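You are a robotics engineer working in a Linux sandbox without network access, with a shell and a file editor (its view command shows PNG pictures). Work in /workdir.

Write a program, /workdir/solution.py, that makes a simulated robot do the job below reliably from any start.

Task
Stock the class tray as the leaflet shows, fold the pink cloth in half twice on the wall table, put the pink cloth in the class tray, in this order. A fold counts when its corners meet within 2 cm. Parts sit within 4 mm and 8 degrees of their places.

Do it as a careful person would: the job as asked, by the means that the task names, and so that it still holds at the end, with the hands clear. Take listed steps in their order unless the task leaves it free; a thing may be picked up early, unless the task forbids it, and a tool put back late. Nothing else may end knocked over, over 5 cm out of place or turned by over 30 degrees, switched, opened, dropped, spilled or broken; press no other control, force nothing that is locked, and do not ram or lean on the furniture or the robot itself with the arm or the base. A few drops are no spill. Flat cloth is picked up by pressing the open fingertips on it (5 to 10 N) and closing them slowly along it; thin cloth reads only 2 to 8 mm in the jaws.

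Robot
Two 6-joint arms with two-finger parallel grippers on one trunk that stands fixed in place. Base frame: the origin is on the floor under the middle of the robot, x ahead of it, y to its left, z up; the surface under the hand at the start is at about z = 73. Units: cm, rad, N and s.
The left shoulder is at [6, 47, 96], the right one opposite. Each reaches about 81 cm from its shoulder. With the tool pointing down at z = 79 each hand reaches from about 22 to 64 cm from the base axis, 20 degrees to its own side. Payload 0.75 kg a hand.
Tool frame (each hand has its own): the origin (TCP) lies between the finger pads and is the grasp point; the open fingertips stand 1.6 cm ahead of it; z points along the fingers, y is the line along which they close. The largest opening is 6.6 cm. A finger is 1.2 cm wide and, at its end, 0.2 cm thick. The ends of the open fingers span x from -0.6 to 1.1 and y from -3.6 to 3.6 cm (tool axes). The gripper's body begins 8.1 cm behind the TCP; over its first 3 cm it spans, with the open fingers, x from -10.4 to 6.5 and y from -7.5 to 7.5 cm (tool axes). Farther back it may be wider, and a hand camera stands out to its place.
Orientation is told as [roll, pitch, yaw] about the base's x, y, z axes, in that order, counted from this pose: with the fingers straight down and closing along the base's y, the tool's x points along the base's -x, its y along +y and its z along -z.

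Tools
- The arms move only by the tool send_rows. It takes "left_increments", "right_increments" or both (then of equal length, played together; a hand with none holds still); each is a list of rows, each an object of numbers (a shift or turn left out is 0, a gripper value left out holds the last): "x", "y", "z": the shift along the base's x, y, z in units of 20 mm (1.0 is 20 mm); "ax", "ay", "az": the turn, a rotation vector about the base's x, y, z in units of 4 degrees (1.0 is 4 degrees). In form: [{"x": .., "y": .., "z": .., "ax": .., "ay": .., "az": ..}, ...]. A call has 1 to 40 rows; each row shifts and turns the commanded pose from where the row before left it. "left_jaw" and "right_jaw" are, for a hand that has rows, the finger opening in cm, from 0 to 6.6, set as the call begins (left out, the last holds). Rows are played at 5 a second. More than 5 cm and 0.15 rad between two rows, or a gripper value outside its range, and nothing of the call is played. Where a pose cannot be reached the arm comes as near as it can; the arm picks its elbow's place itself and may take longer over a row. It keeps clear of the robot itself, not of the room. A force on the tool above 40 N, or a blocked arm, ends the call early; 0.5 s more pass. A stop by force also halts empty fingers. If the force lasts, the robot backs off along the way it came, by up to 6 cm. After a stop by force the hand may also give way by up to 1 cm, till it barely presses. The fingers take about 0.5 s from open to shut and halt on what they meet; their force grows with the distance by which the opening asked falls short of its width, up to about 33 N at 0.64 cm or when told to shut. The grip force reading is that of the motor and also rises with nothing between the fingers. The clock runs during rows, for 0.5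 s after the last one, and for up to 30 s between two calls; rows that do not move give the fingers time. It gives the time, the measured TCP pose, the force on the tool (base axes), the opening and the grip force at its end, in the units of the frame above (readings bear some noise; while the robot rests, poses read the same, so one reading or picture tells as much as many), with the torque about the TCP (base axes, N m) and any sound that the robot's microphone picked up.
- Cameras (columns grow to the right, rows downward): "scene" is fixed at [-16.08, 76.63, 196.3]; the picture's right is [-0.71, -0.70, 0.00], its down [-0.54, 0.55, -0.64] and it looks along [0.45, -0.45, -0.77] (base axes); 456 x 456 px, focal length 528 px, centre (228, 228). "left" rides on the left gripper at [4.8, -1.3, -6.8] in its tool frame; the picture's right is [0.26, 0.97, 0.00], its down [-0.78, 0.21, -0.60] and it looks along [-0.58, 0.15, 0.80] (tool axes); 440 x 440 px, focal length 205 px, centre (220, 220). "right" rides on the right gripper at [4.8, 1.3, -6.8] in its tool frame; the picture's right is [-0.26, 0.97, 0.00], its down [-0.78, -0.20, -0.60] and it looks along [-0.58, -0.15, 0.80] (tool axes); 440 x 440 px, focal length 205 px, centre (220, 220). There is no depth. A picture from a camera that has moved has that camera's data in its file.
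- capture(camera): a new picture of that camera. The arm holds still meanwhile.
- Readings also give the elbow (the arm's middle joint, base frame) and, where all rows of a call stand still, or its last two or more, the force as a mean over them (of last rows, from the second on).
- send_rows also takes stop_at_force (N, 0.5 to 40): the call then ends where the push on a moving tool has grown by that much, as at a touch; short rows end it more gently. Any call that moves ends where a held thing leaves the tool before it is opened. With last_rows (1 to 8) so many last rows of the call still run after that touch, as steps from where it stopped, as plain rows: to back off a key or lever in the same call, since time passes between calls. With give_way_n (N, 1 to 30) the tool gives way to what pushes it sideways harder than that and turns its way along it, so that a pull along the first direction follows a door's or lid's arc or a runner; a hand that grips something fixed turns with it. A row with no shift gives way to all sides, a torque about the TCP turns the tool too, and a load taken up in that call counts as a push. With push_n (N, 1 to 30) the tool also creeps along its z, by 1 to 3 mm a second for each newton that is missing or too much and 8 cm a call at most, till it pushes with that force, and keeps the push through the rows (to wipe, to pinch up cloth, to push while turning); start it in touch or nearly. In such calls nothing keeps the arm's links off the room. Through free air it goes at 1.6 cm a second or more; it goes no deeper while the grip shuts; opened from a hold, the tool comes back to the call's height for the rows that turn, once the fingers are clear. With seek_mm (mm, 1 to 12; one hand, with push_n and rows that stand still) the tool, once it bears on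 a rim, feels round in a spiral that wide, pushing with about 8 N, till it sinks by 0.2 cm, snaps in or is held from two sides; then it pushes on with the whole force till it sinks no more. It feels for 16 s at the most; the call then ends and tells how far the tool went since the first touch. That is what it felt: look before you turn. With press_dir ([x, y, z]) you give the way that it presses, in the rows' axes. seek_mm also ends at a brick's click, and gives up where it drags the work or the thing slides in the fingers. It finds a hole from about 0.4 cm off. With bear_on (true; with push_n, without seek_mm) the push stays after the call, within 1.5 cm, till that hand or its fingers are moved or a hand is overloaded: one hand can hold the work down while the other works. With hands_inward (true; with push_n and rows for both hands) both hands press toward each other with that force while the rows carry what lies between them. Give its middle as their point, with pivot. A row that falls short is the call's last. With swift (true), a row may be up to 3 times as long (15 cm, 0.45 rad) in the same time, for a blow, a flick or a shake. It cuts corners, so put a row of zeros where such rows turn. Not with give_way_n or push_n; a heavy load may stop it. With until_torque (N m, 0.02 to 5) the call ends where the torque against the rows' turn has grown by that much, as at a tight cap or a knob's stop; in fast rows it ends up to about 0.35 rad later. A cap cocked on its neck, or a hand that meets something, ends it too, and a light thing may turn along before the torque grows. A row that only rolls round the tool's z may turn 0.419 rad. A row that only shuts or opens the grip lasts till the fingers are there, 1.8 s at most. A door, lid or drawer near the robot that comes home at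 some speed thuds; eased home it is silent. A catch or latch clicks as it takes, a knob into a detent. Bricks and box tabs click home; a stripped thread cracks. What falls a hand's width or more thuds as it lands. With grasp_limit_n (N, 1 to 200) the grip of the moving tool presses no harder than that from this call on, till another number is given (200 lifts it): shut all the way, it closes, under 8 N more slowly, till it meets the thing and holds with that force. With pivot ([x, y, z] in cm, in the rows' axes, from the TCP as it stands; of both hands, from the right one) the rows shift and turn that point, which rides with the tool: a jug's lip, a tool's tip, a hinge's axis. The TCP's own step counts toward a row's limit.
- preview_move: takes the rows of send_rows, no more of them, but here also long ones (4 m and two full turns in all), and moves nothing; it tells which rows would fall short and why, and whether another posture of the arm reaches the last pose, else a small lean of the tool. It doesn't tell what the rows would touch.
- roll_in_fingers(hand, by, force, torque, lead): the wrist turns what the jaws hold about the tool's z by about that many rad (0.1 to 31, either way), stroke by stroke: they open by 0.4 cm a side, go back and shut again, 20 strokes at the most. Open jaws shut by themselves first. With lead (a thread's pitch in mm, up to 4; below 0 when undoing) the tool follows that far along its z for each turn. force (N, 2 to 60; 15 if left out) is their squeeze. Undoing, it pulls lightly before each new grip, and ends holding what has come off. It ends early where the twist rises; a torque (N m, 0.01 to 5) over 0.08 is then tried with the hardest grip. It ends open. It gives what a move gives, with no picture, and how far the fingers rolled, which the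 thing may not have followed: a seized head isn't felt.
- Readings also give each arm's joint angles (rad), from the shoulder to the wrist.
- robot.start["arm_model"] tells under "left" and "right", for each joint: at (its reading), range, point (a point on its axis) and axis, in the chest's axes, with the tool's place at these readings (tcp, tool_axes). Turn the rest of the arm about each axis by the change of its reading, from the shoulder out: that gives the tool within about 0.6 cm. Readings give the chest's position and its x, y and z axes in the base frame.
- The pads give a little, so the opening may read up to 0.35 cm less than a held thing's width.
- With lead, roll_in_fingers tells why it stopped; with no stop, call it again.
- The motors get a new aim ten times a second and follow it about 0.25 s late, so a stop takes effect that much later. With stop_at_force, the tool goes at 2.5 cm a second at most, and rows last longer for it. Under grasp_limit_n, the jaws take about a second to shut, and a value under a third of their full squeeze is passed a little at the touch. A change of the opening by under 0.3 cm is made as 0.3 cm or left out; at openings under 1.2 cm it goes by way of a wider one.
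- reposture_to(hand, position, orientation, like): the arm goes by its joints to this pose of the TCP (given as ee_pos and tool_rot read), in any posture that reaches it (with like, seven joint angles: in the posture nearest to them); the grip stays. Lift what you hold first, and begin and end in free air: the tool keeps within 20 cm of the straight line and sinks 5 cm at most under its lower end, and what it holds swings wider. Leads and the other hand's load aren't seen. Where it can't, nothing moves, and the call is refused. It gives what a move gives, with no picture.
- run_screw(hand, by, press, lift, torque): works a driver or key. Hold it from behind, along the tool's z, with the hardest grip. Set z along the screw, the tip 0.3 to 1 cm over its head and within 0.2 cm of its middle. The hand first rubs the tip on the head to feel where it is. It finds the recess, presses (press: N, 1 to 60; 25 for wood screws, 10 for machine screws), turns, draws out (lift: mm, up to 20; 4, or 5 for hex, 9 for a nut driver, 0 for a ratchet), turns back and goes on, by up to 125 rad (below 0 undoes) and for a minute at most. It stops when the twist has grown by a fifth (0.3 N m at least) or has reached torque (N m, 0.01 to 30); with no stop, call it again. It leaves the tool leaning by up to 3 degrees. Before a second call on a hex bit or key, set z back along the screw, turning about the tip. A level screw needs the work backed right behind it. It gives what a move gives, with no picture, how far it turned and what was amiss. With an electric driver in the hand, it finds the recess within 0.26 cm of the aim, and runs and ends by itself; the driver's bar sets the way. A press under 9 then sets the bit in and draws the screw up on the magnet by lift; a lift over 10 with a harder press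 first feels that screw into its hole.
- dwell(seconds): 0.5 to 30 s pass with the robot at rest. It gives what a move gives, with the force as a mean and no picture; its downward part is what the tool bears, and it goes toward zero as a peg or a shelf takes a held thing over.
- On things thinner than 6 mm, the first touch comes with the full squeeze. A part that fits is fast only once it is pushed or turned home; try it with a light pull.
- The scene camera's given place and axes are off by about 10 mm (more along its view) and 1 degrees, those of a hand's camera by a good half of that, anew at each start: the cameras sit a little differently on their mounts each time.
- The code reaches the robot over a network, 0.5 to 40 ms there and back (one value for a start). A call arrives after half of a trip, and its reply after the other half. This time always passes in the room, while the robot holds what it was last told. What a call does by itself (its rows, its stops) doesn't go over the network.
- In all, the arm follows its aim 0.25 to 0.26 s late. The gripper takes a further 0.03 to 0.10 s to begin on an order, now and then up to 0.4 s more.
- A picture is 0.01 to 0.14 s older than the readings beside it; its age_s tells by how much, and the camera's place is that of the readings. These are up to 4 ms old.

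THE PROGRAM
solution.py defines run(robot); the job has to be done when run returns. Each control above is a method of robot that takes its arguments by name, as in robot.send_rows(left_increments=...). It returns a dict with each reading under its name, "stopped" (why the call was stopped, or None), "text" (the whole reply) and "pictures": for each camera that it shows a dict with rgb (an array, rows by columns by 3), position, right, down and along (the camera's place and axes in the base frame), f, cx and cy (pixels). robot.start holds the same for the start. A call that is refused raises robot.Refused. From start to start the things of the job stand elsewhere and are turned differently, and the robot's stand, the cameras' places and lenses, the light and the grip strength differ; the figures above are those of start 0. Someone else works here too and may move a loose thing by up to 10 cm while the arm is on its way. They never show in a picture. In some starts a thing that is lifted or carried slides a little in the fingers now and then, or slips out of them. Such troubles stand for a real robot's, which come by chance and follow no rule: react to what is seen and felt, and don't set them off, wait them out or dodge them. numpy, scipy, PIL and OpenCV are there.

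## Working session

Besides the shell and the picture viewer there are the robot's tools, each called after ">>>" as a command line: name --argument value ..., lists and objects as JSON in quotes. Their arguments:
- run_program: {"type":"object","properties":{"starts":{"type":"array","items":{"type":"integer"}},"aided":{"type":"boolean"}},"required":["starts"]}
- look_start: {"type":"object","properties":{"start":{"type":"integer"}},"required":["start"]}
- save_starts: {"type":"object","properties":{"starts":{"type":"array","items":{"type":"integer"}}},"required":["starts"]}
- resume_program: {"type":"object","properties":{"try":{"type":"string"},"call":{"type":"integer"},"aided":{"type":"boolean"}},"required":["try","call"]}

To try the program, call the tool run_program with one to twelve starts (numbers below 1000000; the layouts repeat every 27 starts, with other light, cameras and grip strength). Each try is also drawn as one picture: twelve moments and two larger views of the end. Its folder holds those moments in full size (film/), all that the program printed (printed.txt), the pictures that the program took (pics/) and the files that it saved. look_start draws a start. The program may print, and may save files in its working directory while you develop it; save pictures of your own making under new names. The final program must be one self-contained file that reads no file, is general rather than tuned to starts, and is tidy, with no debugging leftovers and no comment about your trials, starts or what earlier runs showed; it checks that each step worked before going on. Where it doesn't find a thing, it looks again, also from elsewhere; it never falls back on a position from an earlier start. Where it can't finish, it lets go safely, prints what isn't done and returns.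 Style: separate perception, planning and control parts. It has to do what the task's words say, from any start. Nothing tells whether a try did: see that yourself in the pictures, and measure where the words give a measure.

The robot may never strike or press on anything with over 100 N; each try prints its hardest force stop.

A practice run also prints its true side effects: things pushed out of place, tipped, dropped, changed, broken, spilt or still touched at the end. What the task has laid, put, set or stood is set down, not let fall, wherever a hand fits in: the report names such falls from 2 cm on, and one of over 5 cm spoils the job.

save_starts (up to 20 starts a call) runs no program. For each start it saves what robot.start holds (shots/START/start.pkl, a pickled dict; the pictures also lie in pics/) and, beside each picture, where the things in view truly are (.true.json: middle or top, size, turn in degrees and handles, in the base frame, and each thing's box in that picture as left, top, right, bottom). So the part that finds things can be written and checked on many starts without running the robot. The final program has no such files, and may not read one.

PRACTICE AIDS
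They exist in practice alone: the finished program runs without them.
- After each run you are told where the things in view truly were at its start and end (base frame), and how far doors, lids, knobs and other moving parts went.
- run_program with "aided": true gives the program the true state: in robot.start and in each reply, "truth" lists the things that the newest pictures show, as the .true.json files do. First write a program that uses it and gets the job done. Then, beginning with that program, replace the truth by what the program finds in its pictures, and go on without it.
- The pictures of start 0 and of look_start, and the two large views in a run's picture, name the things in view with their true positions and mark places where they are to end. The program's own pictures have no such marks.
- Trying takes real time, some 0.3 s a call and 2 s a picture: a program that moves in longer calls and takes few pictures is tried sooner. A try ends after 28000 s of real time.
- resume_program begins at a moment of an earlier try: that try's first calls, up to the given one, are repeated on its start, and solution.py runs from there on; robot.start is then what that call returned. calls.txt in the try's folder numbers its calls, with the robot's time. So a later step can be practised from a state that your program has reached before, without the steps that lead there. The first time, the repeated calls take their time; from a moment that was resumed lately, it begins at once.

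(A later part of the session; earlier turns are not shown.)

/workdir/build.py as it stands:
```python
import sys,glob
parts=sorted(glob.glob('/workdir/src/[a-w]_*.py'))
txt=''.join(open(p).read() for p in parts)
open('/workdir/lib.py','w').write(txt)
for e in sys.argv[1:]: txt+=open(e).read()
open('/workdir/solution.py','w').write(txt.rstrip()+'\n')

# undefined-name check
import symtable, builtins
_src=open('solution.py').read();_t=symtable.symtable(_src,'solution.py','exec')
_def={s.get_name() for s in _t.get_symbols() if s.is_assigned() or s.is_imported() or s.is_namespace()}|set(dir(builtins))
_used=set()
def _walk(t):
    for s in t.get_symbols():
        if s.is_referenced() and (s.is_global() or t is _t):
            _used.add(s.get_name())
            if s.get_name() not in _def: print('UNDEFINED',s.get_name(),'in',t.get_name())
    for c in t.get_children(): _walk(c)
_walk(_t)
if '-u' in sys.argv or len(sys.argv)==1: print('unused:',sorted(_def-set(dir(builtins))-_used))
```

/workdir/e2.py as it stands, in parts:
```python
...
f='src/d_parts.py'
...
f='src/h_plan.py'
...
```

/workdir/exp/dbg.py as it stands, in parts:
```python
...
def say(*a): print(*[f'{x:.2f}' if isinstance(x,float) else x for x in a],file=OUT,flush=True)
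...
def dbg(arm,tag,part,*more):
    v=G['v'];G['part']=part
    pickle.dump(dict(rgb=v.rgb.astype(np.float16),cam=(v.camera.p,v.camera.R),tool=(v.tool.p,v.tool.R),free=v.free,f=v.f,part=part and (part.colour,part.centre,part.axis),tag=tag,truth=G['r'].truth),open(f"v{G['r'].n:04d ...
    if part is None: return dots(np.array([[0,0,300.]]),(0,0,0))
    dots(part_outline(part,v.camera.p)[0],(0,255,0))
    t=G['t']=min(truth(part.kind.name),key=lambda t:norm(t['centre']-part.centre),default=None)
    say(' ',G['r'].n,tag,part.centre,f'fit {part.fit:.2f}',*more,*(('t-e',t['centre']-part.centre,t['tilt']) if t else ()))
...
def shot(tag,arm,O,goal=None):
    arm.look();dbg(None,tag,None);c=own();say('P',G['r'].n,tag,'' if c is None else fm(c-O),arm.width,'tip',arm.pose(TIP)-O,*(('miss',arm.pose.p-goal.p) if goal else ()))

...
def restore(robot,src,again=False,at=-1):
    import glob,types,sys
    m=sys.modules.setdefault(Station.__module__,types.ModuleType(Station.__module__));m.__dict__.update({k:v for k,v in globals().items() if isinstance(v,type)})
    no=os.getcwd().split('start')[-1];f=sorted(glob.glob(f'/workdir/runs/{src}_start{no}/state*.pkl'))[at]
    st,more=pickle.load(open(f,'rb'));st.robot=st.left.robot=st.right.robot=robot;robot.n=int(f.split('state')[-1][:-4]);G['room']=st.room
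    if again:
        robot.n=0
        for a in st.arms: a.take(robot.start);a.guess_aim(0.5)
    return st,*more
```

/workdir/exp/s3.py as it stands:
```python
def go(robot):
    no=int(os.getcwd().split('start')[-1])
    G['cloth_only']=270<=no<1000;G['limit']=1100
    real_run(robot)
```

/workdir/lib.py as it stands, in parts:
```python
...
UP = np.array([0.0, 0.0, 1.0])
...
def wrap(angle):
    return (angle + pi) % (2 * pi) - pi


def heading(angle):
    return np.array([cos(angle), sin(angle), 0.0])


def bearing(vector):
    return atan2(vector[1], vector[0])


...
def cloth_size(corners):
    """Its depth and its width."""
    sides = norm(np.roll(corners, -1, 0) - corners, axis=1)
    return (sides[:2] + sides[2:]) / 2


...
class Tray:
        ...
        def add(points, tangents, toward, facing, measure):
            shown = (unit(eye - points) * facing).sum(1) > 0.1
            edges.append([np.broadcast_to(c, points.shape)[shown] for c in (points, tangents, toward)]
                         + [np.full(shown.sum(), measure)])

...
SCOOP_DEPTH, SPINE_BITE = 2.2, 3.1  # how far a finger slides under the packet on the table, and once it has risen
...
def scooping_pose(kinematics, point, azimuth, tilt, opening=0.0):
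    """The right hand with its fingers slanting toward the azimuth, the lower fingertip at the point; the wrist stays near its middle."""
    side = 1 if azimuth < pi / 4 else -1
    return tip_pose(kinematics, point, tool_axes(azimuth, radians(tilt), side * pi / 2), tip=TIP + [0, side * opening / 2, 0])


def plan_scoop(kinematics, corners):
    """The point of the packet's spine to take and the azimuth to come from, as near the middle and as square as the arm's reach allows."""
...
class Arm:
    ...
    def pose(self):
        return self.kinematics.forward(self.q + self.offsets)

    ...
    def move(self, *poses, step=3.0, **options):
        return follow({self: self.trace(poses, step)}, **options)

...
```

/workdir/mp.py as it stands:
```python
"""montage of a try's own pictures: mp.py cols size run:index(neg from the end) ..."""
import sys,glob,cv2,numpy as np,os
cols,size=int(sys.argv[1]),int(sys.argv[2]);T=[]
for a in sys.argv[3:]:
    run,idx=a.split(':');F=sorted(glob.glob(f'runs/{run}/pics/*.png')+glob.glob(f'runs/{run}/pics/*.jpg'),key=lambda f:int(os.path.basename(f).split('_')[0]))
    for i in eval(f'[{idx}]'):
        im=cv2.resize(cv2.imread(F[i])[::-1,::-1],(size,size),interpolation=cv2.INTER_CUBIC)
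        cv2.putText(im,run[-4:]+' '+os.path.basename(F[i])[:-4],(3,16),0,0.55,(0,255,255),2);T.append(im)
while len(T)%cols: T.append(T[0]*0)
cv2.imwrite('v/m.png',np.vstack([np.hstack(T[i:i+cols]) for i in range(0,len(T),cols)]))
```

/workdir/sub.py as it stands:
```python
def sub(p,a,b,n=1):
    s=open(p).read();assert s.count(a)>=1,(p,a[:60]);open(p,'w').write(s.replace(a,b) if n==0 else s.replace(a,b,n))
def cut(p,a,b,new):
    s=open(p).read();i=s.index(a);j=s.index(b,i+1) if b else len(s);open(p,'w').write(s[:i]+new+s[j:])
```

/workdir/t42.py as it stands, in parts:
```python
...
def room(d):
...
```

```bash
cd /workdir; cat t47.py; for r in 086 087 088 089 097; do python t47.py $r; done 2>&1 | cut -c1-200
```

```text
import sys,glob,re,numpy as np
np.set_printoptions(precision=1,suppress=True,linewidth=190,sign=' ',floatmode='fixed')
def C(l): return np.array([list(map(float,x.split()[-3:] if i<3 else x.split()[:3])) for i,x in enumerate(l.split('|'))])
sp=lambda c:np.linalg.norm(c[:,None]-c,axis=2).max().round(1)
for f in sorted(sum([glob.glob(f'runs/{r}_start*/out.txt') for r in sys.argv[1:]],[])):
    L=open(f).read().split('\n');g=lambda k:[l for l in L if re.match(r'P \d+ '+k,l) and '|' in l]
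    o=[f[5:8]+'_'+f.split('start')[1].split('/')[0].ljust(4),sum('P tent' in l for l in L)]
    if g('f1'):
        l=g('f1')[0];tz=float(l.split('tip')[1].strip(' []').split()[2]);z=-C(l)[:,2]+np.array([tz,-tz,-tz,tz]);o+=['hang',z[[0,3,1,2]]]
    if g('under'):
        a=C(g('under')[0]);o+=['strip',np.array([a[0,1]-a[3,1],a[1,1]-a[2,1]])]
    if g('done'):
        a=C(g('done')[-1])[:,:2];a-=a[3];o+=['x',a[:3,0],'y',a[:3,1],sp(a)]
    s=[l for l in L if l.startswith('stowed') and '|' in l]
    if s:
        b=C(s[-1])[:,1::-1];b-=b[3];o+=['tray',b[:3,0],b[:3,1],sp(b),g('spine')[-1].split('tip')[0].split()[-1]]
    e=[l for l in L if 'Trouble:' in l or 'Error' in l]
    print(*o,*(x[-40:] for x in e))
086_405  1 hang [ 12.6  12.6  12.8  12.7] strip [-0.5  0.1] x [ 0.9  1.7  1.8] y [-0.4 -0.1 -0.6] 1.9 tray [ 1.6  1.4  1.2] [-1.3 -0.9 -1.0] 2.1 0.20
086_406  1 hang [ 12.6  12.7  12.5  12.6] strip [-0.6  0.1] x [ 0.6 -0.2  0.3] y [-0.5 -0.2 -0.8] 0.9 tray [ 0.3 -0.3 -0.5] [-0.3 -0.1  0.3] 1.0 0.25
086_408  1 hang [ 12.5  12.5  12.7  12.5] strip [-0.3  0.3] x [ 0.9  0.1  0.5] y [-0.3  0.6 -0.1] 1.2 tray [ 0.5  0.4  0.0] [-0.1 -0.4 -0.7] 0.8 0.25
086_410  1 hang [ 12.6  12.7  12.7  12.3] strip [-0.2  0.4] x [ 0.4  0.2  1.1] y [-0.2 -3.2 -4.2] 4.3 tray [ 0.6  0.8  0.5] [-0.9 -1.8 -2.0] 2.1 0.34
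086_411  1 hang [ 12.3  12.5  12.7  12.5] strip [-0.1  0.2] x [ 0.4 -0.9 -0.6] y [-0.1  0.5 -0.1] 1.4 tray [ 0.2 -0.2 -0.7] [ 0.0 -0.3  0.0] 0.9 0.24
086_413  1 hang [ 12.1  12.2  12.6  12.4] strip [-0.2  0.2] x [ 0.6 -0.1  0.1] y [-0.1 -2.1 -2.4] 2.4 tray [ 0.4  0.0 -0.4] [ 0.0 -2.7 -2.7] 2.8 0.27
086_415  1 hang [ 12.5  12.5  12.4  12.3] strip [-0.7  0.5] x [ 0.8  1.2  1.7] y [-0.8  0.1 -0.8] 1.9 tray [ 0.6  0.5  0.1] [-0.5 -0.6 -0.5] 0.8 0.20
086_418  1 hang [ 12.1  12.2  12.4  12.2] strip [ 0.0 -0.1] x [ 0.4  0.0 -0.4] y [ 0.0  0.3 -0.2] 0.8 tray [ 0.4  0.2 -0.6] [-0.2 -0.4 -0.3] 1.0 0.24
086_423  1 hang [ 12.3  12.4  12.3  12.1] strip [-0.5  1.9] x [ 1.0  0.6  0.9] y [-0.5 -0.2 -2.0] 2.2 tray [ 0.8  0.5  0.1] [-0.7 -0.4 -0.8] 1.1 0.25
086_426  1 hang [ 11.9  12.7  12.8  12.7] strip [-0.5  0.2] x [ 0.6 -0.6  0.5] y [-0.4 -0.5 -0.9] 1.2 tray [ 0.8  0.9  0.3] [-0.5 -0.6 -0.5] 1.1 0.23
086_428  1 hang [ 12.5  12.5  12.9  12.5] strip [-0.5  0.3] x [ 0.4 -0.2  0.1] y [-0.3  0.5 -0.3] 1.0 tray [ 0.2 -0.3 -0.7] [ 0.0 -0.3 -0.3] 0.9 0.25
086_430  1 hang [ 12.1  12.4  12.6  12.4] strip [-0.3 -0.4] x [ 0.2 -0.4 -0.6] y [-0.3 -0.2 -0.5] 0.8 tray [ 0.4  0.0 -0.9] [-0.6 -0.4  0.4] 1.6 0.41
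087_109  1 hang [ 12.2  12.3  12.5  12.1] strip [-0.3  0.7] x [ 0.6 -0.5  0.1] y [-0.3  0.0 -1.2] 1.3 tray [ 0.4 -0.5 -0.8] [-0.2 -0.2  0.1] 1.2 0.27
087_111  1 hang [ 12.5  12.6  12.7  12.5] strip [-0.1  0.0] x [ 0.5 -0.7 -0.6] y [-0.1  0.7  0.0] 1.4 tray [ 0.2 -0.3 -0.8] [ 0.0 -0.1  0.1] 1.0 0.25
087_112  1 hang [ 12.5  12.6  12.7  12.6] strip [-0.1  0.0] x [ 0.9 -0.1  0.8] y [ 0.0  0.0 -0.4] 1.0 tray [ 0.6  0.4  0.0] [ 0.1  0.6  0.8] 0.9 0.20
087_117  1 hang [ 12.3  12.3  12.3  12.2] strip [-0.5  0.3] x [ 1.0  0.0  0.4] y [-0.4  0.1 -0.3] 1.1 tray [ 0.5 -0.3 -0.5] [-0.2  0.2  0.3] 1.1 0.26
087_120  1 hang [ 12.6  12.3  12.7  12.6] strip [ 0.5 -0.3] x [ 0.3 -1.1 -1.1] y [ 0.6  1.0  0.4] 1.5 tray [ 0.3 -0.1 -0.7] [ 0.2  0.0  0.1] 1.0 0.34
087_122  1 hang [ 12.3  12.4  12.6  12.4] strip [-0.5  0.2] x [ 0.9 -0.7  0.2] y [-0.4  0.8  0.1] 2.0 tray [ 0.4 -0.5 -0.9] [-0.1  0.5  0.5] 1.4 0.24
087_123  1 hang [ 12.3  12.4  12.7  12.4] strip [-0.7  0.2] x [ 0.7  0.1  0.2] y [-0.6 -0.2 -0.8] 0.9 tray [ 0.3 -0.1 -0.5] [-0.2 -0.7 -0.8] 1.0 0.25
087_125  1 hang [ 12.4  12.4  12.4  12.4] strip [-0.6  0.2] x [ 1.0  0.0  0.7] y [-0.5  0.1 -0.6] 1.2 tray [ 0.5 -0.2 -0.5] [-0.2 -0.3 -0.1] 1.0 0.24
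087_127  1 hang [ 12.4  12.5  12.7  12.5] strip [-0.1 -0.5] x [ 0.5 -0.3 -0.3] y [-0.2  0.0 -0.4] 0.8 tray [ 0.4 -0.2 -0.6] [-0.3 -0.3 -0.3] 1.0 0.32
087_130  1 hang [ 12.4  12.5  12.2  12.5] strip [-0.4  0.3] x [ 0.9 -0.4  0.7] y [-0.4  0.4 -0.3] 1.5 tray [ 1.7  1.2  0.9] [-1.7 -0.8 -1.0] 2.4 0.20
087_132  0 ble: the red spool is nowhere to be seen
087_134  1 hang [ 12.4  12.5  12.6  12.5] strip [-0.3  0.1] x [ 0.7  0.0  0.4] y [-0.2  0.1 -0.6] 0.8 tray [ 0.3 -0.2 -0.6] [-0.1  0.0  0.0] 0.9 0.24
088_436  1 hang [ 12.5  12.7  12.8  12.9] strip [ 0.0  0.2] x [ 0.2 -0.1  0.0] y [ 0.0 -0.1 -0.8] 0.8 tray [ 0.2 -0.1 -0.6] [-0.4  0.1  0.4] 1.1 0.43
088_440  1 hang [ 12.5  12.7  12.4  12.3] strip [-0.6  0.2] x [ 0.7  0.0  0.3] y [-0.5  0.4 -0.1] 1.1 tray [ 0.2 -0.3 -0.9] [-0.2  0.6  0.7] 1.4 0.24
088_441  1 hang [ 12.5  12.5  12.8  12.6] strip [-0.3  0.1] x [ 0.9 -0.2  0.7] y [-0.3  0.4 -0.2] 1.3 tray [ 0.5  0.5 -0.2] [-0.2 -0.1 -0.4] 0.8 0.24
088_443  1 hang [ 12.7  12.6  12.9  12.7] strip [-0.2  0.2] x [ 0.8  0.6  0.9] y [-0.1  0.1 -0.3] 0.9 tray [ 0.5  0.3 -0.1] [-0.1 -0.4 -0.1] 0.6 0.23
088_444  1 hang [ 12.4  12.6  12.7  12.7] strip [-0.2  0.2] x [ 0.4  0.4  0.5] y [-0.3 -0.4 -0.7] 0.9 tray [ 0.2  0.2 -0.2] [-0.1 -0.2 -0.2] 0.4 0.26
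088_446  1 hang [ 12.5  12.6  12.5  12.4] strip [-0.6  0.2] x [ 0.9 -0.2  0.3] y [-0.5  0.6  0.1] 1.6 tray [ 0.2 -0.4 -0.8] [-0.1  0.2  0.7] 1.3 0.24
088_450  1 hang [ 12.1  12.7  12.5  12.2] strip [-0.3  0.3] x [ 0.8  0.2  0.3] y [-0.3 -0.6 -0.9] 0.9 tray [ 0.5  0.1 -0.4] [-0.2 -0.9 -1.4] 1.5 0.24
088_451  1 hang [ 12.3  12.5  12.6  12.4] strip [-0.6  0.1] x [ 0.4 -0.6  0.4] y [-0.6 -0.1 -0.7] 1.2 tray [ 0.5  0.6  0.1] [-0.8  0.2  0.2] 1.1 0.24
088_454  1 hang [ 12.4  12.4  12.5  12.3] strip [ 0.3  1.3] x [ 1.4 -0.3  0.7] y [ 0.3  1.0 -0.1] 1.8 tray [ 1.0  0.3 -0.8] [ 0.0  0.0  0.5] 1.9 0.34
088_455  1 hang [ 12.4  12.6  12.4  12.2] strip [-0.5  0.4] x [ 0.6 -0.2  0.1] y [-0.3  0.4 -0.4] 1.1 tray [ 0.3 -0.3 -0.8] [-0.2  0.2  0.2] 1.2 0.24
088_456  1 hang [ 12.6  12.7  12.7  12.5] strip [-0.3  0.2] x [ 0.8 -0.8 -0.5] y [-0.2  0.6 -0.1] 1.8 tray [ 0.4  0.2 -1.0] [ 0.2 -0.7 -0.1] 1.4 0.26
088_458  1 hang [ 12.3  12.5  12.5  12.4] strip [-0.6  0.1] x [ 0.8 -0.3  0.3] y [-0.5  0.1 -0.5] 1.3 tray [ 0.6 -0.5 -0.6] [-0.4  0.0 -0.8] 1.3 0.24
089_1001 1 hang [ 12.3  12.4  12.1  11.9] strip [-0.2 -0.3] x [ 0.3 -0.1 -0.5] y [-0.1  0.1 -0.4] 0.9 tray [ 0.1 -0.2 -0.8] [-0.3  0.4  0.6] 1.3 0.41
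089_1004 1 hang [ 12.3  12.6  12.9  11.8] strip [-0.4 -0.1] x [ 0.4 -0.5 -0.7] y [-0.3  0.4 -0.4] 1.1 tray [ 0.4 -0.1 -0.8] [-0.5 -0.2 -0.1] 1.3 0.35
089_1007 1 hang [ 12.3  12.4  12.6  12.4] strip [-0.3  0.1] x [ 0.7 -0.2  0.5] y [-0.3  0.3 -0.2] 1.1 tray [ 0.5  0.5  0.2] [-0.2  0.2  0.1] 0.5 0.24
089_1010 1 hang [ 12.0  12.6  12.7  12.6] strip [-0.1 -0.2] x [ 0.4 -0.8 -0.9] y [-0.1  0.3 -0.1] 1.3 tray [ 0.4  0.8 -0.4] [ 0.0 -0.2 -0.3] 1.2 0.23
089_1012 1 hang [ 12.7  12.8  12.4  12.2] strip [ 0.3  0.1] x [ 0.0  0.1  0.0] y [ 0.2 -0.2 -0.7] 0.9 tray [ 0.2  0.4 -0.4] [ 0.0 -0.6 -0.8] 1.0 0.26
089_1017 1 hang [ 12.5  12.5  12.6  12.5] strip [-0.2 -0.1] x [ 0.7 -0.7 -0.5] y [-0.1  0.6 -0.3] 1.6 tray [ 0.3 -0.2 -0.9] [ 0.0 -0.1 -0.1] 1.2 0.35
089_1019 1 hang [ 12.3  12.4  12.6  12.5] strip [-0.5  0.2] x [ 0.7 -0.5 -0.2] y [-0.4  0.5 -0.2] 1.5 tray [ 0.6 -0.2 -0.6] [-0.3  0.1  0.2] 1.3 0.42
089_1020 1 hang [ 11.9  12.6  12.2  12.5] strip [-0.2 -0.2] x [ 0.5  0.0  0.0] y [-0.2 -0.3 -0.6] 0.6 tray [ 0.5  0.7 -0.2] [-0.1  0.0 -0.2] 0.9 0.22
089_1022 1 hang [ 12.7  12.7  12.6  12.3] strip [ 0.0  0.3] x [ 0.6 -0.6 -0.8] y [-0.1  0.7  0.0] 1.4 tray [ 0.4 -0.6 -0.9] [-0.1  0.0 -0.2] 1.3 0.25
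089_1023 1 hang [ 11.8  12.5  12.2  12.1] strip [ 1.8  0.0] x [-0.5 -1.6 -2.4] y [ 1.7  1.4  0.9] 2.6 tray [-1.2 -1.2 -3.8] [ 1.7  1.2  1.0] 3.9 0.23
089_1024 1 hang [ 12.5  12.7  12.5  12.4] strip [-0.3  0.1] x [ 0.5  0.3  0.3] y [-0.2  0.1 -0.2] 0.5 tray [ 0.3  0.1 -0.6] [-0.2 -0.1  0.3] 1.0 0.23
089_1025 1 hang [ 12.4  12.4  12.6  12.5] strip [-0.4  0.1] x [ 0.8  1.2  1.3] y [-0.3 -0.5 -1.1] 1.7 tray [ 0.6  0.5  0.1] [-0.2  0.1 -0.2] 0.6 0.23
097_459  1 hang [ 10.6  12.5  12.7  12.6] strip [-0.7  0.3] x [ 0.8  0.9  1.0] y [-0.5  0.5 -0.4] 1.1 tray [ 0.6  0.4 -0.1] [-0.2  0.6  0.4] 0.9 0.25
097_460  0 meras do not agree on where the cloth is
097_461  1 hang [ 12.4  12.5  12.3  11.9] strip [ 0.1  0.7] x [ 0.3  0.3  0.3] y [ 0.2  0.2 -0.2] 0.4 tray [ 0.4  0.1 -0.5] [ 0.0  0.0  0.1] 0.9 0.24
097_462  1 hang [ 12.1  12.7  12.7  12.5] strip [-0.2  0.2] x [ 0.4  0.8  1.0] y [-0.1 -0.4 -0.8] 1.3 tray [ 0.4  1.0  0.0] [-0.4 -1.2 -3.4] 3.4 0.24
097_463  1 hang [ 12.5  12.7  12.6  12.6] strip [-0.1  0.2] x [ 0.4  0.3  0.8] y [ 0.0 -0.3 -0.8] 1.1 tray [ 0.3  0.4 -0.3] [-0.2 -0.6 -0.5] 0.7 0.24
097_464  1 hang [ 12.5  12.6  12.5  12.5] strip [-0.4  0.3] x [ 0.4 -0.3  0.0] y [-0.4  0.2 -0.4] 0.9 tray [ 0.3 -0.3 -0.5] [-0.5 -0.4 -0.9] 1.0 0.26
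097_465  1 hang [ 12.6  12.6  12.6  12.4] strip [-0.2  0.3] x [ 0.8  0.5  0.9] y [-0.3  0.2 -0.4] 1.0 tray [ 0.4  0.0 -0.4] [-0.1  0.2  0.5] 1.0 0.24
097_466  1 hang [ 12.7  12.8  12.7  12.6] strip [ 0.3  0.7] x [ 0.7  1.2  0.5] y [ 0.4 -0.4 -1.2] 1.6 tray [ 0.7  0.8  0.2] [ 0.0 -0.3 -0.4] 0.9 0.40
097_467  1 hang [ 12.3  12.5  12.4  12.3] strip [-0.6  0.3] x [ 0.6  0.0  0.6] y [-0.5  0.1 -0.8] 1.1 tray [ 0.2  0.1 -0.2] [-0.1 -0.1 -0.3] 0.4 0.27
097_468  1 hang [ 12.3  12.6  12.4  12.3] strip [ 0.1  0.3] x [ 0.3  0.1  0.3] y [ 0.1 -0.1 -0.5] 0.6 tray [ 0.3  0.3 -0.4] [-0.2 -0.9 -0.6] 0.9 0.25
097_469  1 hang [ 12.5  12.6  12.7  12.6] strip [-0.1  0.2] x [ 0.4  0.5  0.6] y [-0.1 -0.6 -1.2] 1.3 tray [ 0.3 -0.1 -0.4] [-0.1 -0.3 -0.2] 0.7 0.26
097_470  1 hang [ 12.3  12.5  12.7  12.6] strip [-0.1  0.3] x [ 0.4  0.7  0.8] y [-0.1 -0.4 -0.9] 1.2 tray [ 0.3  0.6 -0.2] [-0.1 -0.9 -3.7] 3.7 0.25
```

```bash
cd /workdir; cat exp/s4.py; sed -n 200,210p runs/097_start470/calls.txt; sed -n 268,275p runs/097_start462/calls.txt; tail -12 runs/097_start470/out.txt | cut -c1-220; cat > exp/s5.py <<'E'
KEYS=lambda hang:((15, hang + 0.3, 22), (8, 0.7 * hang, 33), (1, 0.42 * hang, 43),(-3.4, 3.2, 46), (-5.8, 1.7, 46), (-6.1, 1.0, 46))
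def go(robot):
    st,folder,corners=restore(robot,'097',again=True,at=-1)
    arm,tray=st.right,st.room.tray
    _,azimuth=plan_scoop(arm.kinematics,corners);hang=cloth_size(corners)[0]-SPINE_BITE
    across = wrap(2 * bearing(tray.pose.R[:, 0])) / 2 + pi / 2
    middle = tray.pose([tray.COMPARTMENT, 0, tray.FLOOR]);O=tray.pose([tray.COMPARTMENT,0,0])
    say(degrees(azimuth),degrees(across),hang)
    shot('stow',arm,O)
    prev=(27,hang+3.3,15)
    for key in KEYS(hang):
        for s in ((0.5,1) if key[0]>0 else (1,)):
            v,z,tilt=np.add(prev,s*np.subtract(key,prev))
            arm.move(scooping_pose(arm.kinematics, middle + v * heading(across) + z * UP, across - 0.6 * azimuth, tilt),step=1.2)
            shot('stow',arm,O)
        prev=key
E
python build.py exp/dbg.py exp/s3.py exp/s5.py
```

```text
def go(robot):
    st,folder=restore(robot,'089',again=True,at=0);G['limit']=1100
    k=int(open('/tmp/cnt').read());open('/tmp/cnt','w').write(str(k+1))
    L,R=folder.arms
    span=norm(L.pose(TIP)-R.pose(TIP))/2
    pin=[Pose(np.array([46.7,6.5+s*15.3,73.1])-tool_axes(pi/2)@TIP,tool_axes(pi/2)) for s in (1,-1)]
    paths=[list(p) for p in plan_first_fold(folder.kinematics,pin,folder.hang,folder.room.low[0])[2]]
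    say('variant',k,'off',[p[0](TIP)-a.pose(TIP) for p,a in zip(paths,folder.arms)])
    n=len(paths[0])
    if k==1: paths[0]=[p.shifted(0.9*UP*(i/(n-1))**3) for i,p in enumerate(paths[0])]
    if k==2: paths=[[q for a,b in zip(p,p[1:]) for q in (a.toward(b,.5),b)] for p in paths]
    if k==3: paths[0]=[p.shifted(-0.8*AHEAD) for i,p in enumerate(paths[0])]
    folder.lead(paths)
    shot('f2',L,L.pose(TIP));R.look();dbg(None,'',None)
    folder.withdraw(L,2.5,-3*L.pose.R[:,2])
    folder.look_at_strip(STRIP_LOOKS)
    print(open('out.txt').read()[-900:])
200 277.5 s send_rows
201 278.6 s send_rows
202 278.6 s capture
203 287.3 s send_rows
204 293.0 s send_rows
205 293.0 s capture
206 300.7 s send_rows
207 300.7 s capture
208 301.7 s send_rows
209 302.4 s send_rows
210 304.1 s send_rows
268 367.4 s capture
269 376.0 s send_rows
270 383.5 s send_rows
271 383.5 s capture
272 391.3 s send_rows
273 391.3 s capture
274 392.3 s send_rows
275 393.2 s send_rows
  clear 14.50 1.55 [ 1.3   1.05  1.12 -1.17  0.83  0.25]
  low [-0.16  0.28  0.35] [ -7.  -18.1  10.4]
  under [-0.73  0.48  0.36] [-11.2 -13.7  10.2]
P 195 under 16.6 5.9 -0.0 | 17.0 5.5 -0.0 | 17.0 5.1 0.3 | 16.2 6.0 -0.0 spread 1.2 6.58 tip [3.36 1.56 2.96]
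P 202 spine 16.9 5.9 -0.0 | 17.4 5.5 -0.0 | 17.0 5.4 0.2 | 16.5 6.0 -0.0 spread 1.0 0.25 tip [3.22 0.77 1.72]
P 205 stow 3.1 28.9 2.6 | 2.7 29.0 2.5 | 2.8 28.3 2.9 | 3.4 28.9 3.0 spread 0.9 0.24 tip [ 0.28 27.17 17.87]
P 207 stow 5.5 7.5 0.1 | 4.7 7.8 0.1 | 1.9 7.0 0.1 | 5.6 7.2 0.2 spread 3.7 0.24 tip [-0.03 -6.12  1.42]
  213 packet [ 35.74 -35.64  50.44 -35.14  49.93 -17.69  34.83 -18.08] T 49.1 -18.9 73.6 | 48.3 -18.6 73.6 | 45.5 -19.4 73.6 | 49.2 -19.2 73.7 spread 3.7
  215 packet [ 35.81 -35.6   50.52 -35.36  49.74 -18.54  34.88 -18.17] T 49.1 -18.9 73.6 | 48.3 -18.6 73.6 | 45.5 -19.4 73.6 | 49.2 -19.2 73.7 spread 3.7
stowed [-13.46  -9.29   1.25  -8.98   0.39   7.84 -14.47   8.14] 49.1 -18.9 73.6 | 48.3 -18.6 73.6 | 45.5 -19.4 73.6 | 49.2 -19.2 73.7 spread 3.7
DONE stow 215
end 217 312.80 579.57 7.14
```

>>> resume_program --try "097_start470" --call 205 --aided true

```text
start 470: the program ran to its end; ended at 293 s after 0 calls; force stops 0; side effects: class cloth is still touched; picture: runs/099_start470/film.png
truly, at the start (base frame, cm): class tray middle [49.5, -26.5, 76.4], turned -91.0 degrees; ribbon spool middle [32.8, 58.8, 73.9], turned -67.0 degrees; ribbon spool middle [41.3, 57.9, 73.9], turned 71.0 degrees; ribbon spool middle [29.8, 48.5, 74.2], turned 97.0 degrees; ribbon spool middle [67.4, 44.4, 73.9], turned 114.0 degrees; ribbon spool middle [36.9, 45.5, 74.5], turned -173.0 degrees; stamen tube middle [56.1, 43.2, 77.0], turned -44.0 degrees; stamen tube middle [46.2, 46.2, 77.0], turned 144.0 degrees; stamen tube middle [61.6, 50.9, 77.0], turned -179.0 degrees; stamen tube middle [47.2, 30.2, 76.4], turned 177.0 degrees; tint pot middle [32.6, 31.5, 74.3], turned -171.0 degrees; tint pot middle [56.9, 56.0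, 75.1], turned -115.0 degrees; pink cloth middle [44.3, 8.7, 73.1], its own corners [[29.0, 24.0, 73.1], [31.8, -9.1, 73.1], [59.3, -6.2, 73.1], [56.8, 25.8, 73.1]], 99% lying open; wall table top [51.1, 10.0, 73.0], turned -90.0 degrees; class tray top [43.7, -26.5, 73.5], turned -91.0 degrees; parts board middle [47.2, 44.5, 74.1], turned -90.0 degrees
truly, at the end (base frame, cm): class tray middle [49.5, -26.5, 76.4], turned -91.0 degrees; ribbon spool middle [32.8, 58.8, 73.9], turned -67.0 degrees; ribbon spool middle [41.3, 57.9, 73.9], turned 71.0 degrees; ribbon spool middle [29.8, 48.5, 74.2], turned 97.0 degrees; ribbon spool middle [67.4, 44.4, 73.9], turned 114.0 degrees; ribbon spool middle [36.9, 45.5, 74.5], turned -173.0 degrees; stamen tube middle [56.1, 43.2, 77.0], turned -44.0 degrees; stamen tube middle [46.2, 46.2, 77.0], turned 144.0 degrees; stamen tube middle [61.6, 50.9, 77.0], turned -179.0 degrees; stamen tube middle [47.2, 30.2, 76.4], turned 177.0 degrees; tint pot middle [32.6, 31.5, 74.3], turned -171.0 degrees; tint pot middle [56.9, 56.0, 75.1], turned -115.0 degrees; pink cloth middle [42.3, 0.9, 85.1], its own corners [[46.7, 2.5, 76.1], [46.3, 2.6, 76.0], [46.4, 1.9, 76.4], [47.0, 2.5, 76.5]], 7% lying open; wall table top [51.1, 10.0, 73.0], turned -90.0 degrees; leaflet middle [68.4, 9.2, 87.7], turned -89.0 degrees; parts board middle [47.2, 44.5, 74.1], turned -90.0 degrees
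```

```bash
cd /workdir; cat runs/099_start470/out.txt
```

```text
Traceback (most recent call last):
  File "solution.py", line 2614, in run
    try: go(robot)
         ~~^^^^^^^
  File "solution.py", line 2651, in go
    st,folder,corners=restore(robot,'097',again=True,at=-1)
    ^^^^^^^^^^^^^^^^^
ValueError: not enough values to unpack (expected 3, got 2)

end 0 0 0.02 0.48
```

```bash
cd /workdir; python - <<'E'
from sub import *
sub('exp/s3.py',"state*.pkl'))[at]","state*.pkl'),key=lambda f:int(f.split('state')[-1][:-4]))[at]")
E
python build.py exp/dbg.py exp/s3.py exp/s5.py
```

```text
Traceback (most recent call last):
  File "<stdin>", line 2, in <module>
  File "/workdir/sub.py", line 2, in sub
    s=open(p).read();assert s.count(a)>=1,(p,a[:60]);open(p,'w').write(s.replace(a,b) if n==0 else s.replace(a,b,n))
                            ^^^^^^^^^^^^^
AssertionError: ('exp/s3.py', "state*.pkl'))[at]")
```

>>> resume_program --try "097_start470" --call 205 --aided true

```text
start 470: the program ran to its end; ended at 293 s after 0 calls; force stops 0; side effects: class cloth is still touched; picture: runs/100_start470/film.png
truly, at the start (base frame, cm): class tray middle [49.5, -26.5, 76.4], turned -91.0 degrees; ribbon spool middle [32.8, 58.8, 73.9], turned -67.0 degrees; ribbon spool middle [41.3, 57.9, 73.9], turned 71.0 degrees; ribbon spool middle [29.8, 48.5, 74.2], turned 97.0 degrees; ribbon spool middle [67.4, 44.4, 73.9], turned 114.0 degrees; ribbon spool middle [36.9, 45.5, 74.5], turned -173.0 degrees; stamen tube middle [56.1, 43.2, 77.0], turned -44.0 degrees; stamen tube middle [46.2, 46.2, 77.0], turned 144.0 degrees; stamen tube middle [61.6, 50.9, 77.0], turned -179.0 degrees; stamen tube middle [47.2, 30.2, 76.4],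 turned 177.0 degrees; tint pot middle [32.6, 31.5, 74.3], turned -171.0 degrees; tint pot middle [56.9, 56.0, 75.1], turned -115.0 degrees; pink cloth middle [44.3, 8.7, 73.1], its own corners [[29.0, 24.0, 73.1], [31.8, -9.1, 73.1], [59.3, -6.2, 73.1], [56.8, 25.8, 73.1]], 99% lying open; wall table top [51.1, 10.0, 73.0], turned -90.0 degrees; class tray top [43.7, -26.5, 73.5], turned -91.0 degrees; parts board middle [47.2, 44.5, 74.1], turned -90.0 degrees
truly, at the end (base frame, cm): class tray middle [49.5, -26.5, 76.4], turned -91.0 degrees; ribbon spool middle [32.8, 58.8, 73.9], turned -67.0 degrees; ribbon spool middle [41.3, 57.9, 73.9], turned 71.0 degrees; ribbon spool middle [29.8, 48.5, 74.2], turned 97.0 degrees; ribbon spool middle [67.4, 44.4, 73.9], turned 114.0 degrees; ribbon spool middle [36.9, 45.5, 74.5], turned -173.0 degrees; stamen tube middle [56.1, 43.2, 77.0], turned -44.0 degrees; stamen tube middle [46.2, 46.2, 77.0], turned 144.0 degrees; stamen tube middle [61.6, 50.9, 77.0], turned -179.0 degrees; stamen tube middle [47.2, 30.2, 76.4], turned 177.0 degrees; tint pot middle [32.6, 31.5, 74.3], turned -171.0 degrees; tint pot middle [56.9, 56.0, 75.1], turned -115.0 degrees; pink cloth middle [42.3, 0.9, 85.1], its own corners [[46.7, 2.5, 76.1], [46.3, 2.6, 76.0], [46.4, 1.9, 76.4], [47.0, 2.5, 76.5]], 7% lying open; wall table top [51.1, 10.0, 73.0], turned -90.0 degrees; leaflet middle [68.4, 9.2, 87.7], turned -89.0 degrees; parts board middle [47.2, 44.5, 74.1], turned -90.0 degrees
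```

```bash
cd /workdir; cat runs/100_start470/out.txt; python mp.py 4 400 100_start470:-10,-9,-8,-7,-6,-5,-4,-1
```

```text
Traceback (most recent call last):
  File "solution.py", line 2614, in run
    try: go(robot)
         ~~^^^^^^^
  File "solution.py", line 2651, in go
    st,folder,corners=restore(robot,'097',again=True,at=-1)
    ^^^^^^^^^^^^^^^^^
ValueError: not enough values to unpack (expected 3, got 2)

end 0 0 0.00 0.33
Traceback (most recent call last):
  File "/workdir/mp.py", line 7, in <module>
    im=cv2.resize(cv2.imread(F[i])[::-1,::-1],(size,size),interpolation=cv2.INTER_CUBIC)
                             ~^^^
IndexError: list index out of range
```

View /workdir/runs/100_start470/film.png

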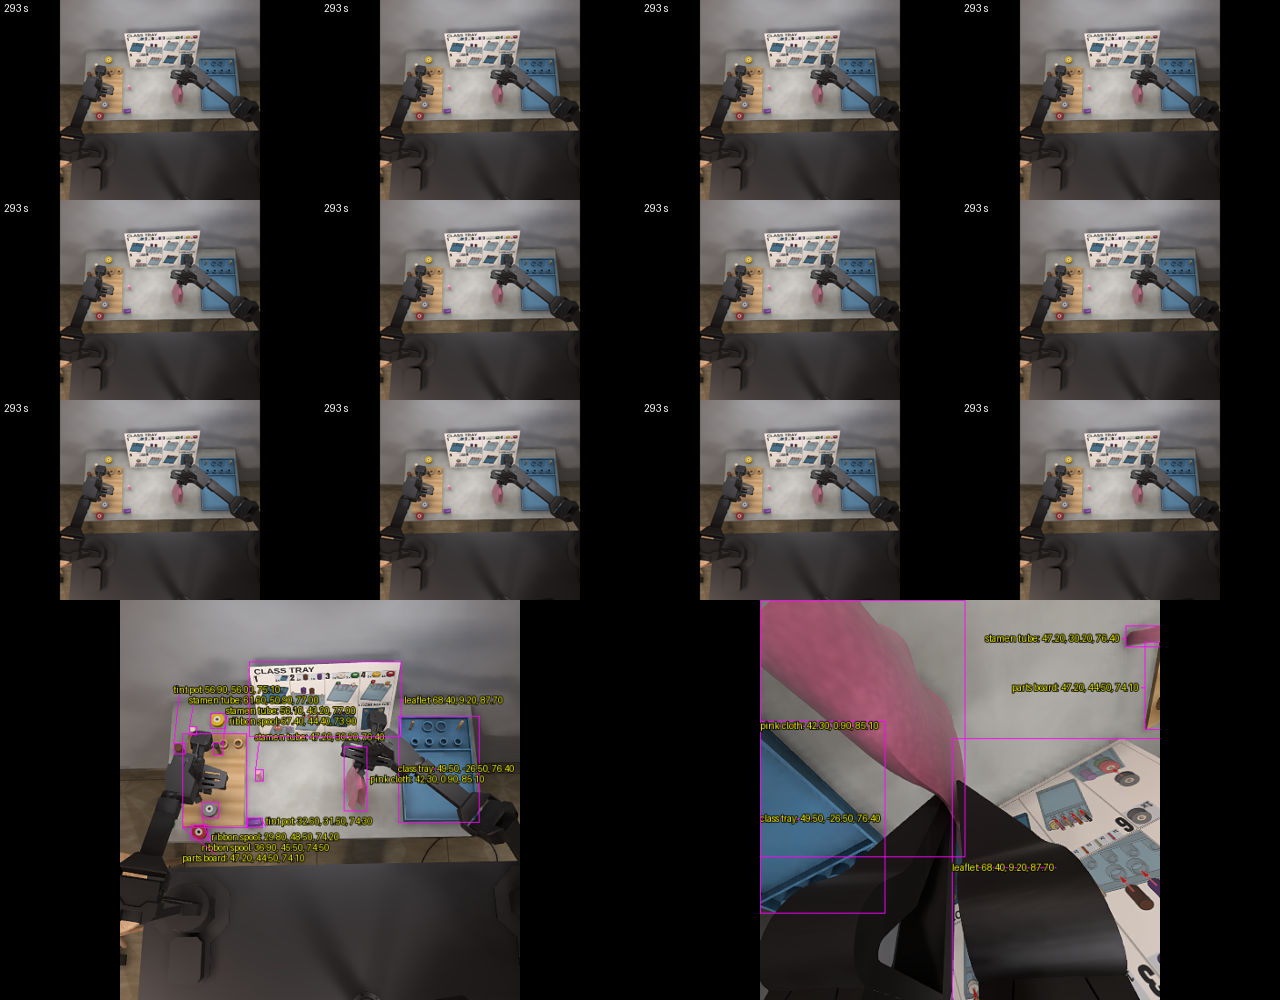

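```bash
cd /workdir; python - <<'E'
from sub import *
sub('exp/dbg.py',"state*.pkl'))[at]","state*.pkl'),key=lambda f:int(f.split('state')[-1][:-4]))[at]")
E
python build.py exp/dbg.py exp/s3.py exp/s5.py; grep -n "key=lambda f" solution.py | cut -c1-80; ls runs/097_start470/state*
```

```text
853:    best = max(fits, key=lambda fit: part_quality(fit, [view]), default=None
2639:    no=os.getcwd().split('start')[-1];f=sorted(glob.glob(f'/workdir/runs/{s
runs/097_start470/state190.pkl
runs/097_start470/state79.pkl
```

>>> resume_program --try "097_start470" --call 205 --aided true

```text
start 470: the program ran to its end; ended at 307 s after 19 calls; force stops 0; side effects: class cloth is still touched; picture: runs/101_start470/film.png
truly, at the start (base frame, cm): class tray middle [49.5, -26.5, 76.4], turned -91.0 degrees; ribbon spool middle [32.8, 58.8, 73.9], turned -67.0 degrees; ribbon spool middle [41.3, 57.9, 73.9], turned 71.0 degrees; ribbon spool middle [29.8, 48.5, 74.2], turned 97.0 degrees; ribbon spool middle [67.4, 44.4, 73.9], turned 114.0 degrees; ribbon spool middle [36.9, 45.5, 74.5], turned -173.0 degrees; stamen tube middle [56.1, 43.2, 77.0], turned -44.0 degrees; stamen tube middle [46.2, 46.2, 77.0], turned 144.0 degrees; stamen tube middle [61.6, 50.9, 77.0], turned -179.0 degrees; stamen tube middle [47.2, 30.2, 76.4], turned 177.0 degrees; tint pot middle [32.6, 31.5, 74.3], turned -171.0 degrees; tint pot middle [56.9, 56.0, 75.1], turned -115.0 degrees; pink cloth middle [44.3, 8.7, 73.1], its own corners [[29.0, 24.0, 73.1], [31.8, -9.1, 73.1], [59.3, -6.2, 73.1], [56.8, 25.8, 73.1]], 99% lying open; wall table top [51.1, 10.0, 73.0], turned -90.0 degrees; class tray top [43.7, -26.5, 73.5], turned -91.0 degrees; parts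 board middle [47.2, 44.5, 74.1], turned -90.0 degrees
truly, at the end (base frame, cm): class tray middle [49.5, -26.5, 76.4], turned -91.0 degrees; ribbon spool middle [32.8, 58.8, 73.9], turned -67.0 degrees; ribbon spool middle [41.3, 57.9, 73.9], turned 71.0 degrees; ribbon spool middle [29.8, 48.5, 74.2], turned 97.0 degrees; ribbon spool middle [67.4, 44.4, 73.9], turned 114.0 degrees; ribbon spool middle [36.9, 45.5, 74.5], turned -173.0 degrees; stamen tube middle [56.1, 43.2, 77.0], turned -44.0 degrees; stamen tube middle [46.2, 46.2, 77.0], turned 144.0 degrees; stamen tube middle [61.6, 50.9, 77.0], turned -179.0 degrees; stamen tube middle [47.2, 30.2, 76.4], turned 177.0 degrees; tint pot middle [32.6, 31.5, 74.3], turned -171.0 degrees; tint pot middle [56.9, 56.0, 75.1], turned -115.0 degrees; pink cloth middle [42.3, -26.9, 74.0], its own corners [[48.6, -18.7, 73.7], [48.0, -18.6, 73.7], [47.5, -18.9, 73.6], [48.8, -19.0, 73.8]], 25% lying open; wall table top [51.1, 10.0, 73.0], turned -90.0 degrees; class tray top [43.7, -26.5, 73.5], turned -91.0 degrees; parts board middle [47.2, 44.5, 74.1], turned -90.0 degrees
```

```bash
cd /workdir; cat runs/101_start470/out.txt
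```

```text
14.50 89.73 14.04
P 1 stow 3.1 28.8 2.6 | 2.7 28.9 2.5 | 2.8 28.2 2.9 | 3.4 28.8 3.0 spread 0.9 0.24 tip [ 0.28 27.18 17.85]
P 3 stow 2.9 22.1 3.4 | 2.6 22.3 3.3 | 2.4 21.6 3.7 | 3.6 22.4 4.0 spread 1.5 0.24 tip [ 0.44 20.85 18.7 ]
P 5 stow 2.3 16.3 -0.3 | 2.0 16.4 -0.4 | 1.7 15.6 -0.1 | 3.0 16.6 0.2 spread 1.7 0.24 tip [-0.1  14.89 14.88]
P 7 stow 3.5 16.8 -0.4 | 3.0 16.6 -0.5 | 2.5 15.4 -0.4 | 3.9 16.7 -0.3 spread 1.9 0.24 tip [ 0.05 11.73 12.57]
P 9 stow 3.9 16.9 -0.4 | 3.3 16.7 -0.4 | 2.9 15.6 -0.4 | 4.3 16.6 -0.3 spread 1.7 0.24 tip [ 0.29  7.85 10.54]
P 11 stow 4.5 16.1 -0.4 | 3.7 16.2 -0.4 | 3.1 15.5 -0.4 | 4.8 15.8 -0.3 spread 1.7 0.24 tip [-0.    4.45  8.29]
P 13 stow 6.3 13.1 2.1 | 5.7 13.4 2.0 | 4.9 13.1 1.9 | 6.5 12.7 2.2 spread 1.7 0.24 tip [0.33 0.98 6.37]
P 15 stow 5.4 9.8 0.2 | 4.8 10.0 0.2 | 4.2 9.6 0.1 | 5.5 9.5 0.3 spread 1.3 0.24 tip [ 0.1  -3.4   3.61]
P 17 stow 5.0 7.9 0.2 | 4.4 8.1 0.2 | 3.9 7.8 0.1 | 5.2 7.6 0.3 spread 1.3 0.24 tip [-0.22 -5.83  2.16]
P 19 stow 5.0 7.7 0.2 | 4.4 7.8 0.2 | 3.9 7.5 0.1 | 5.2 7.4 0.3 spread 1.3 0.24 tip [-0.25 -6.12  1.49]
end 19 307.10 66.85 0.58
```

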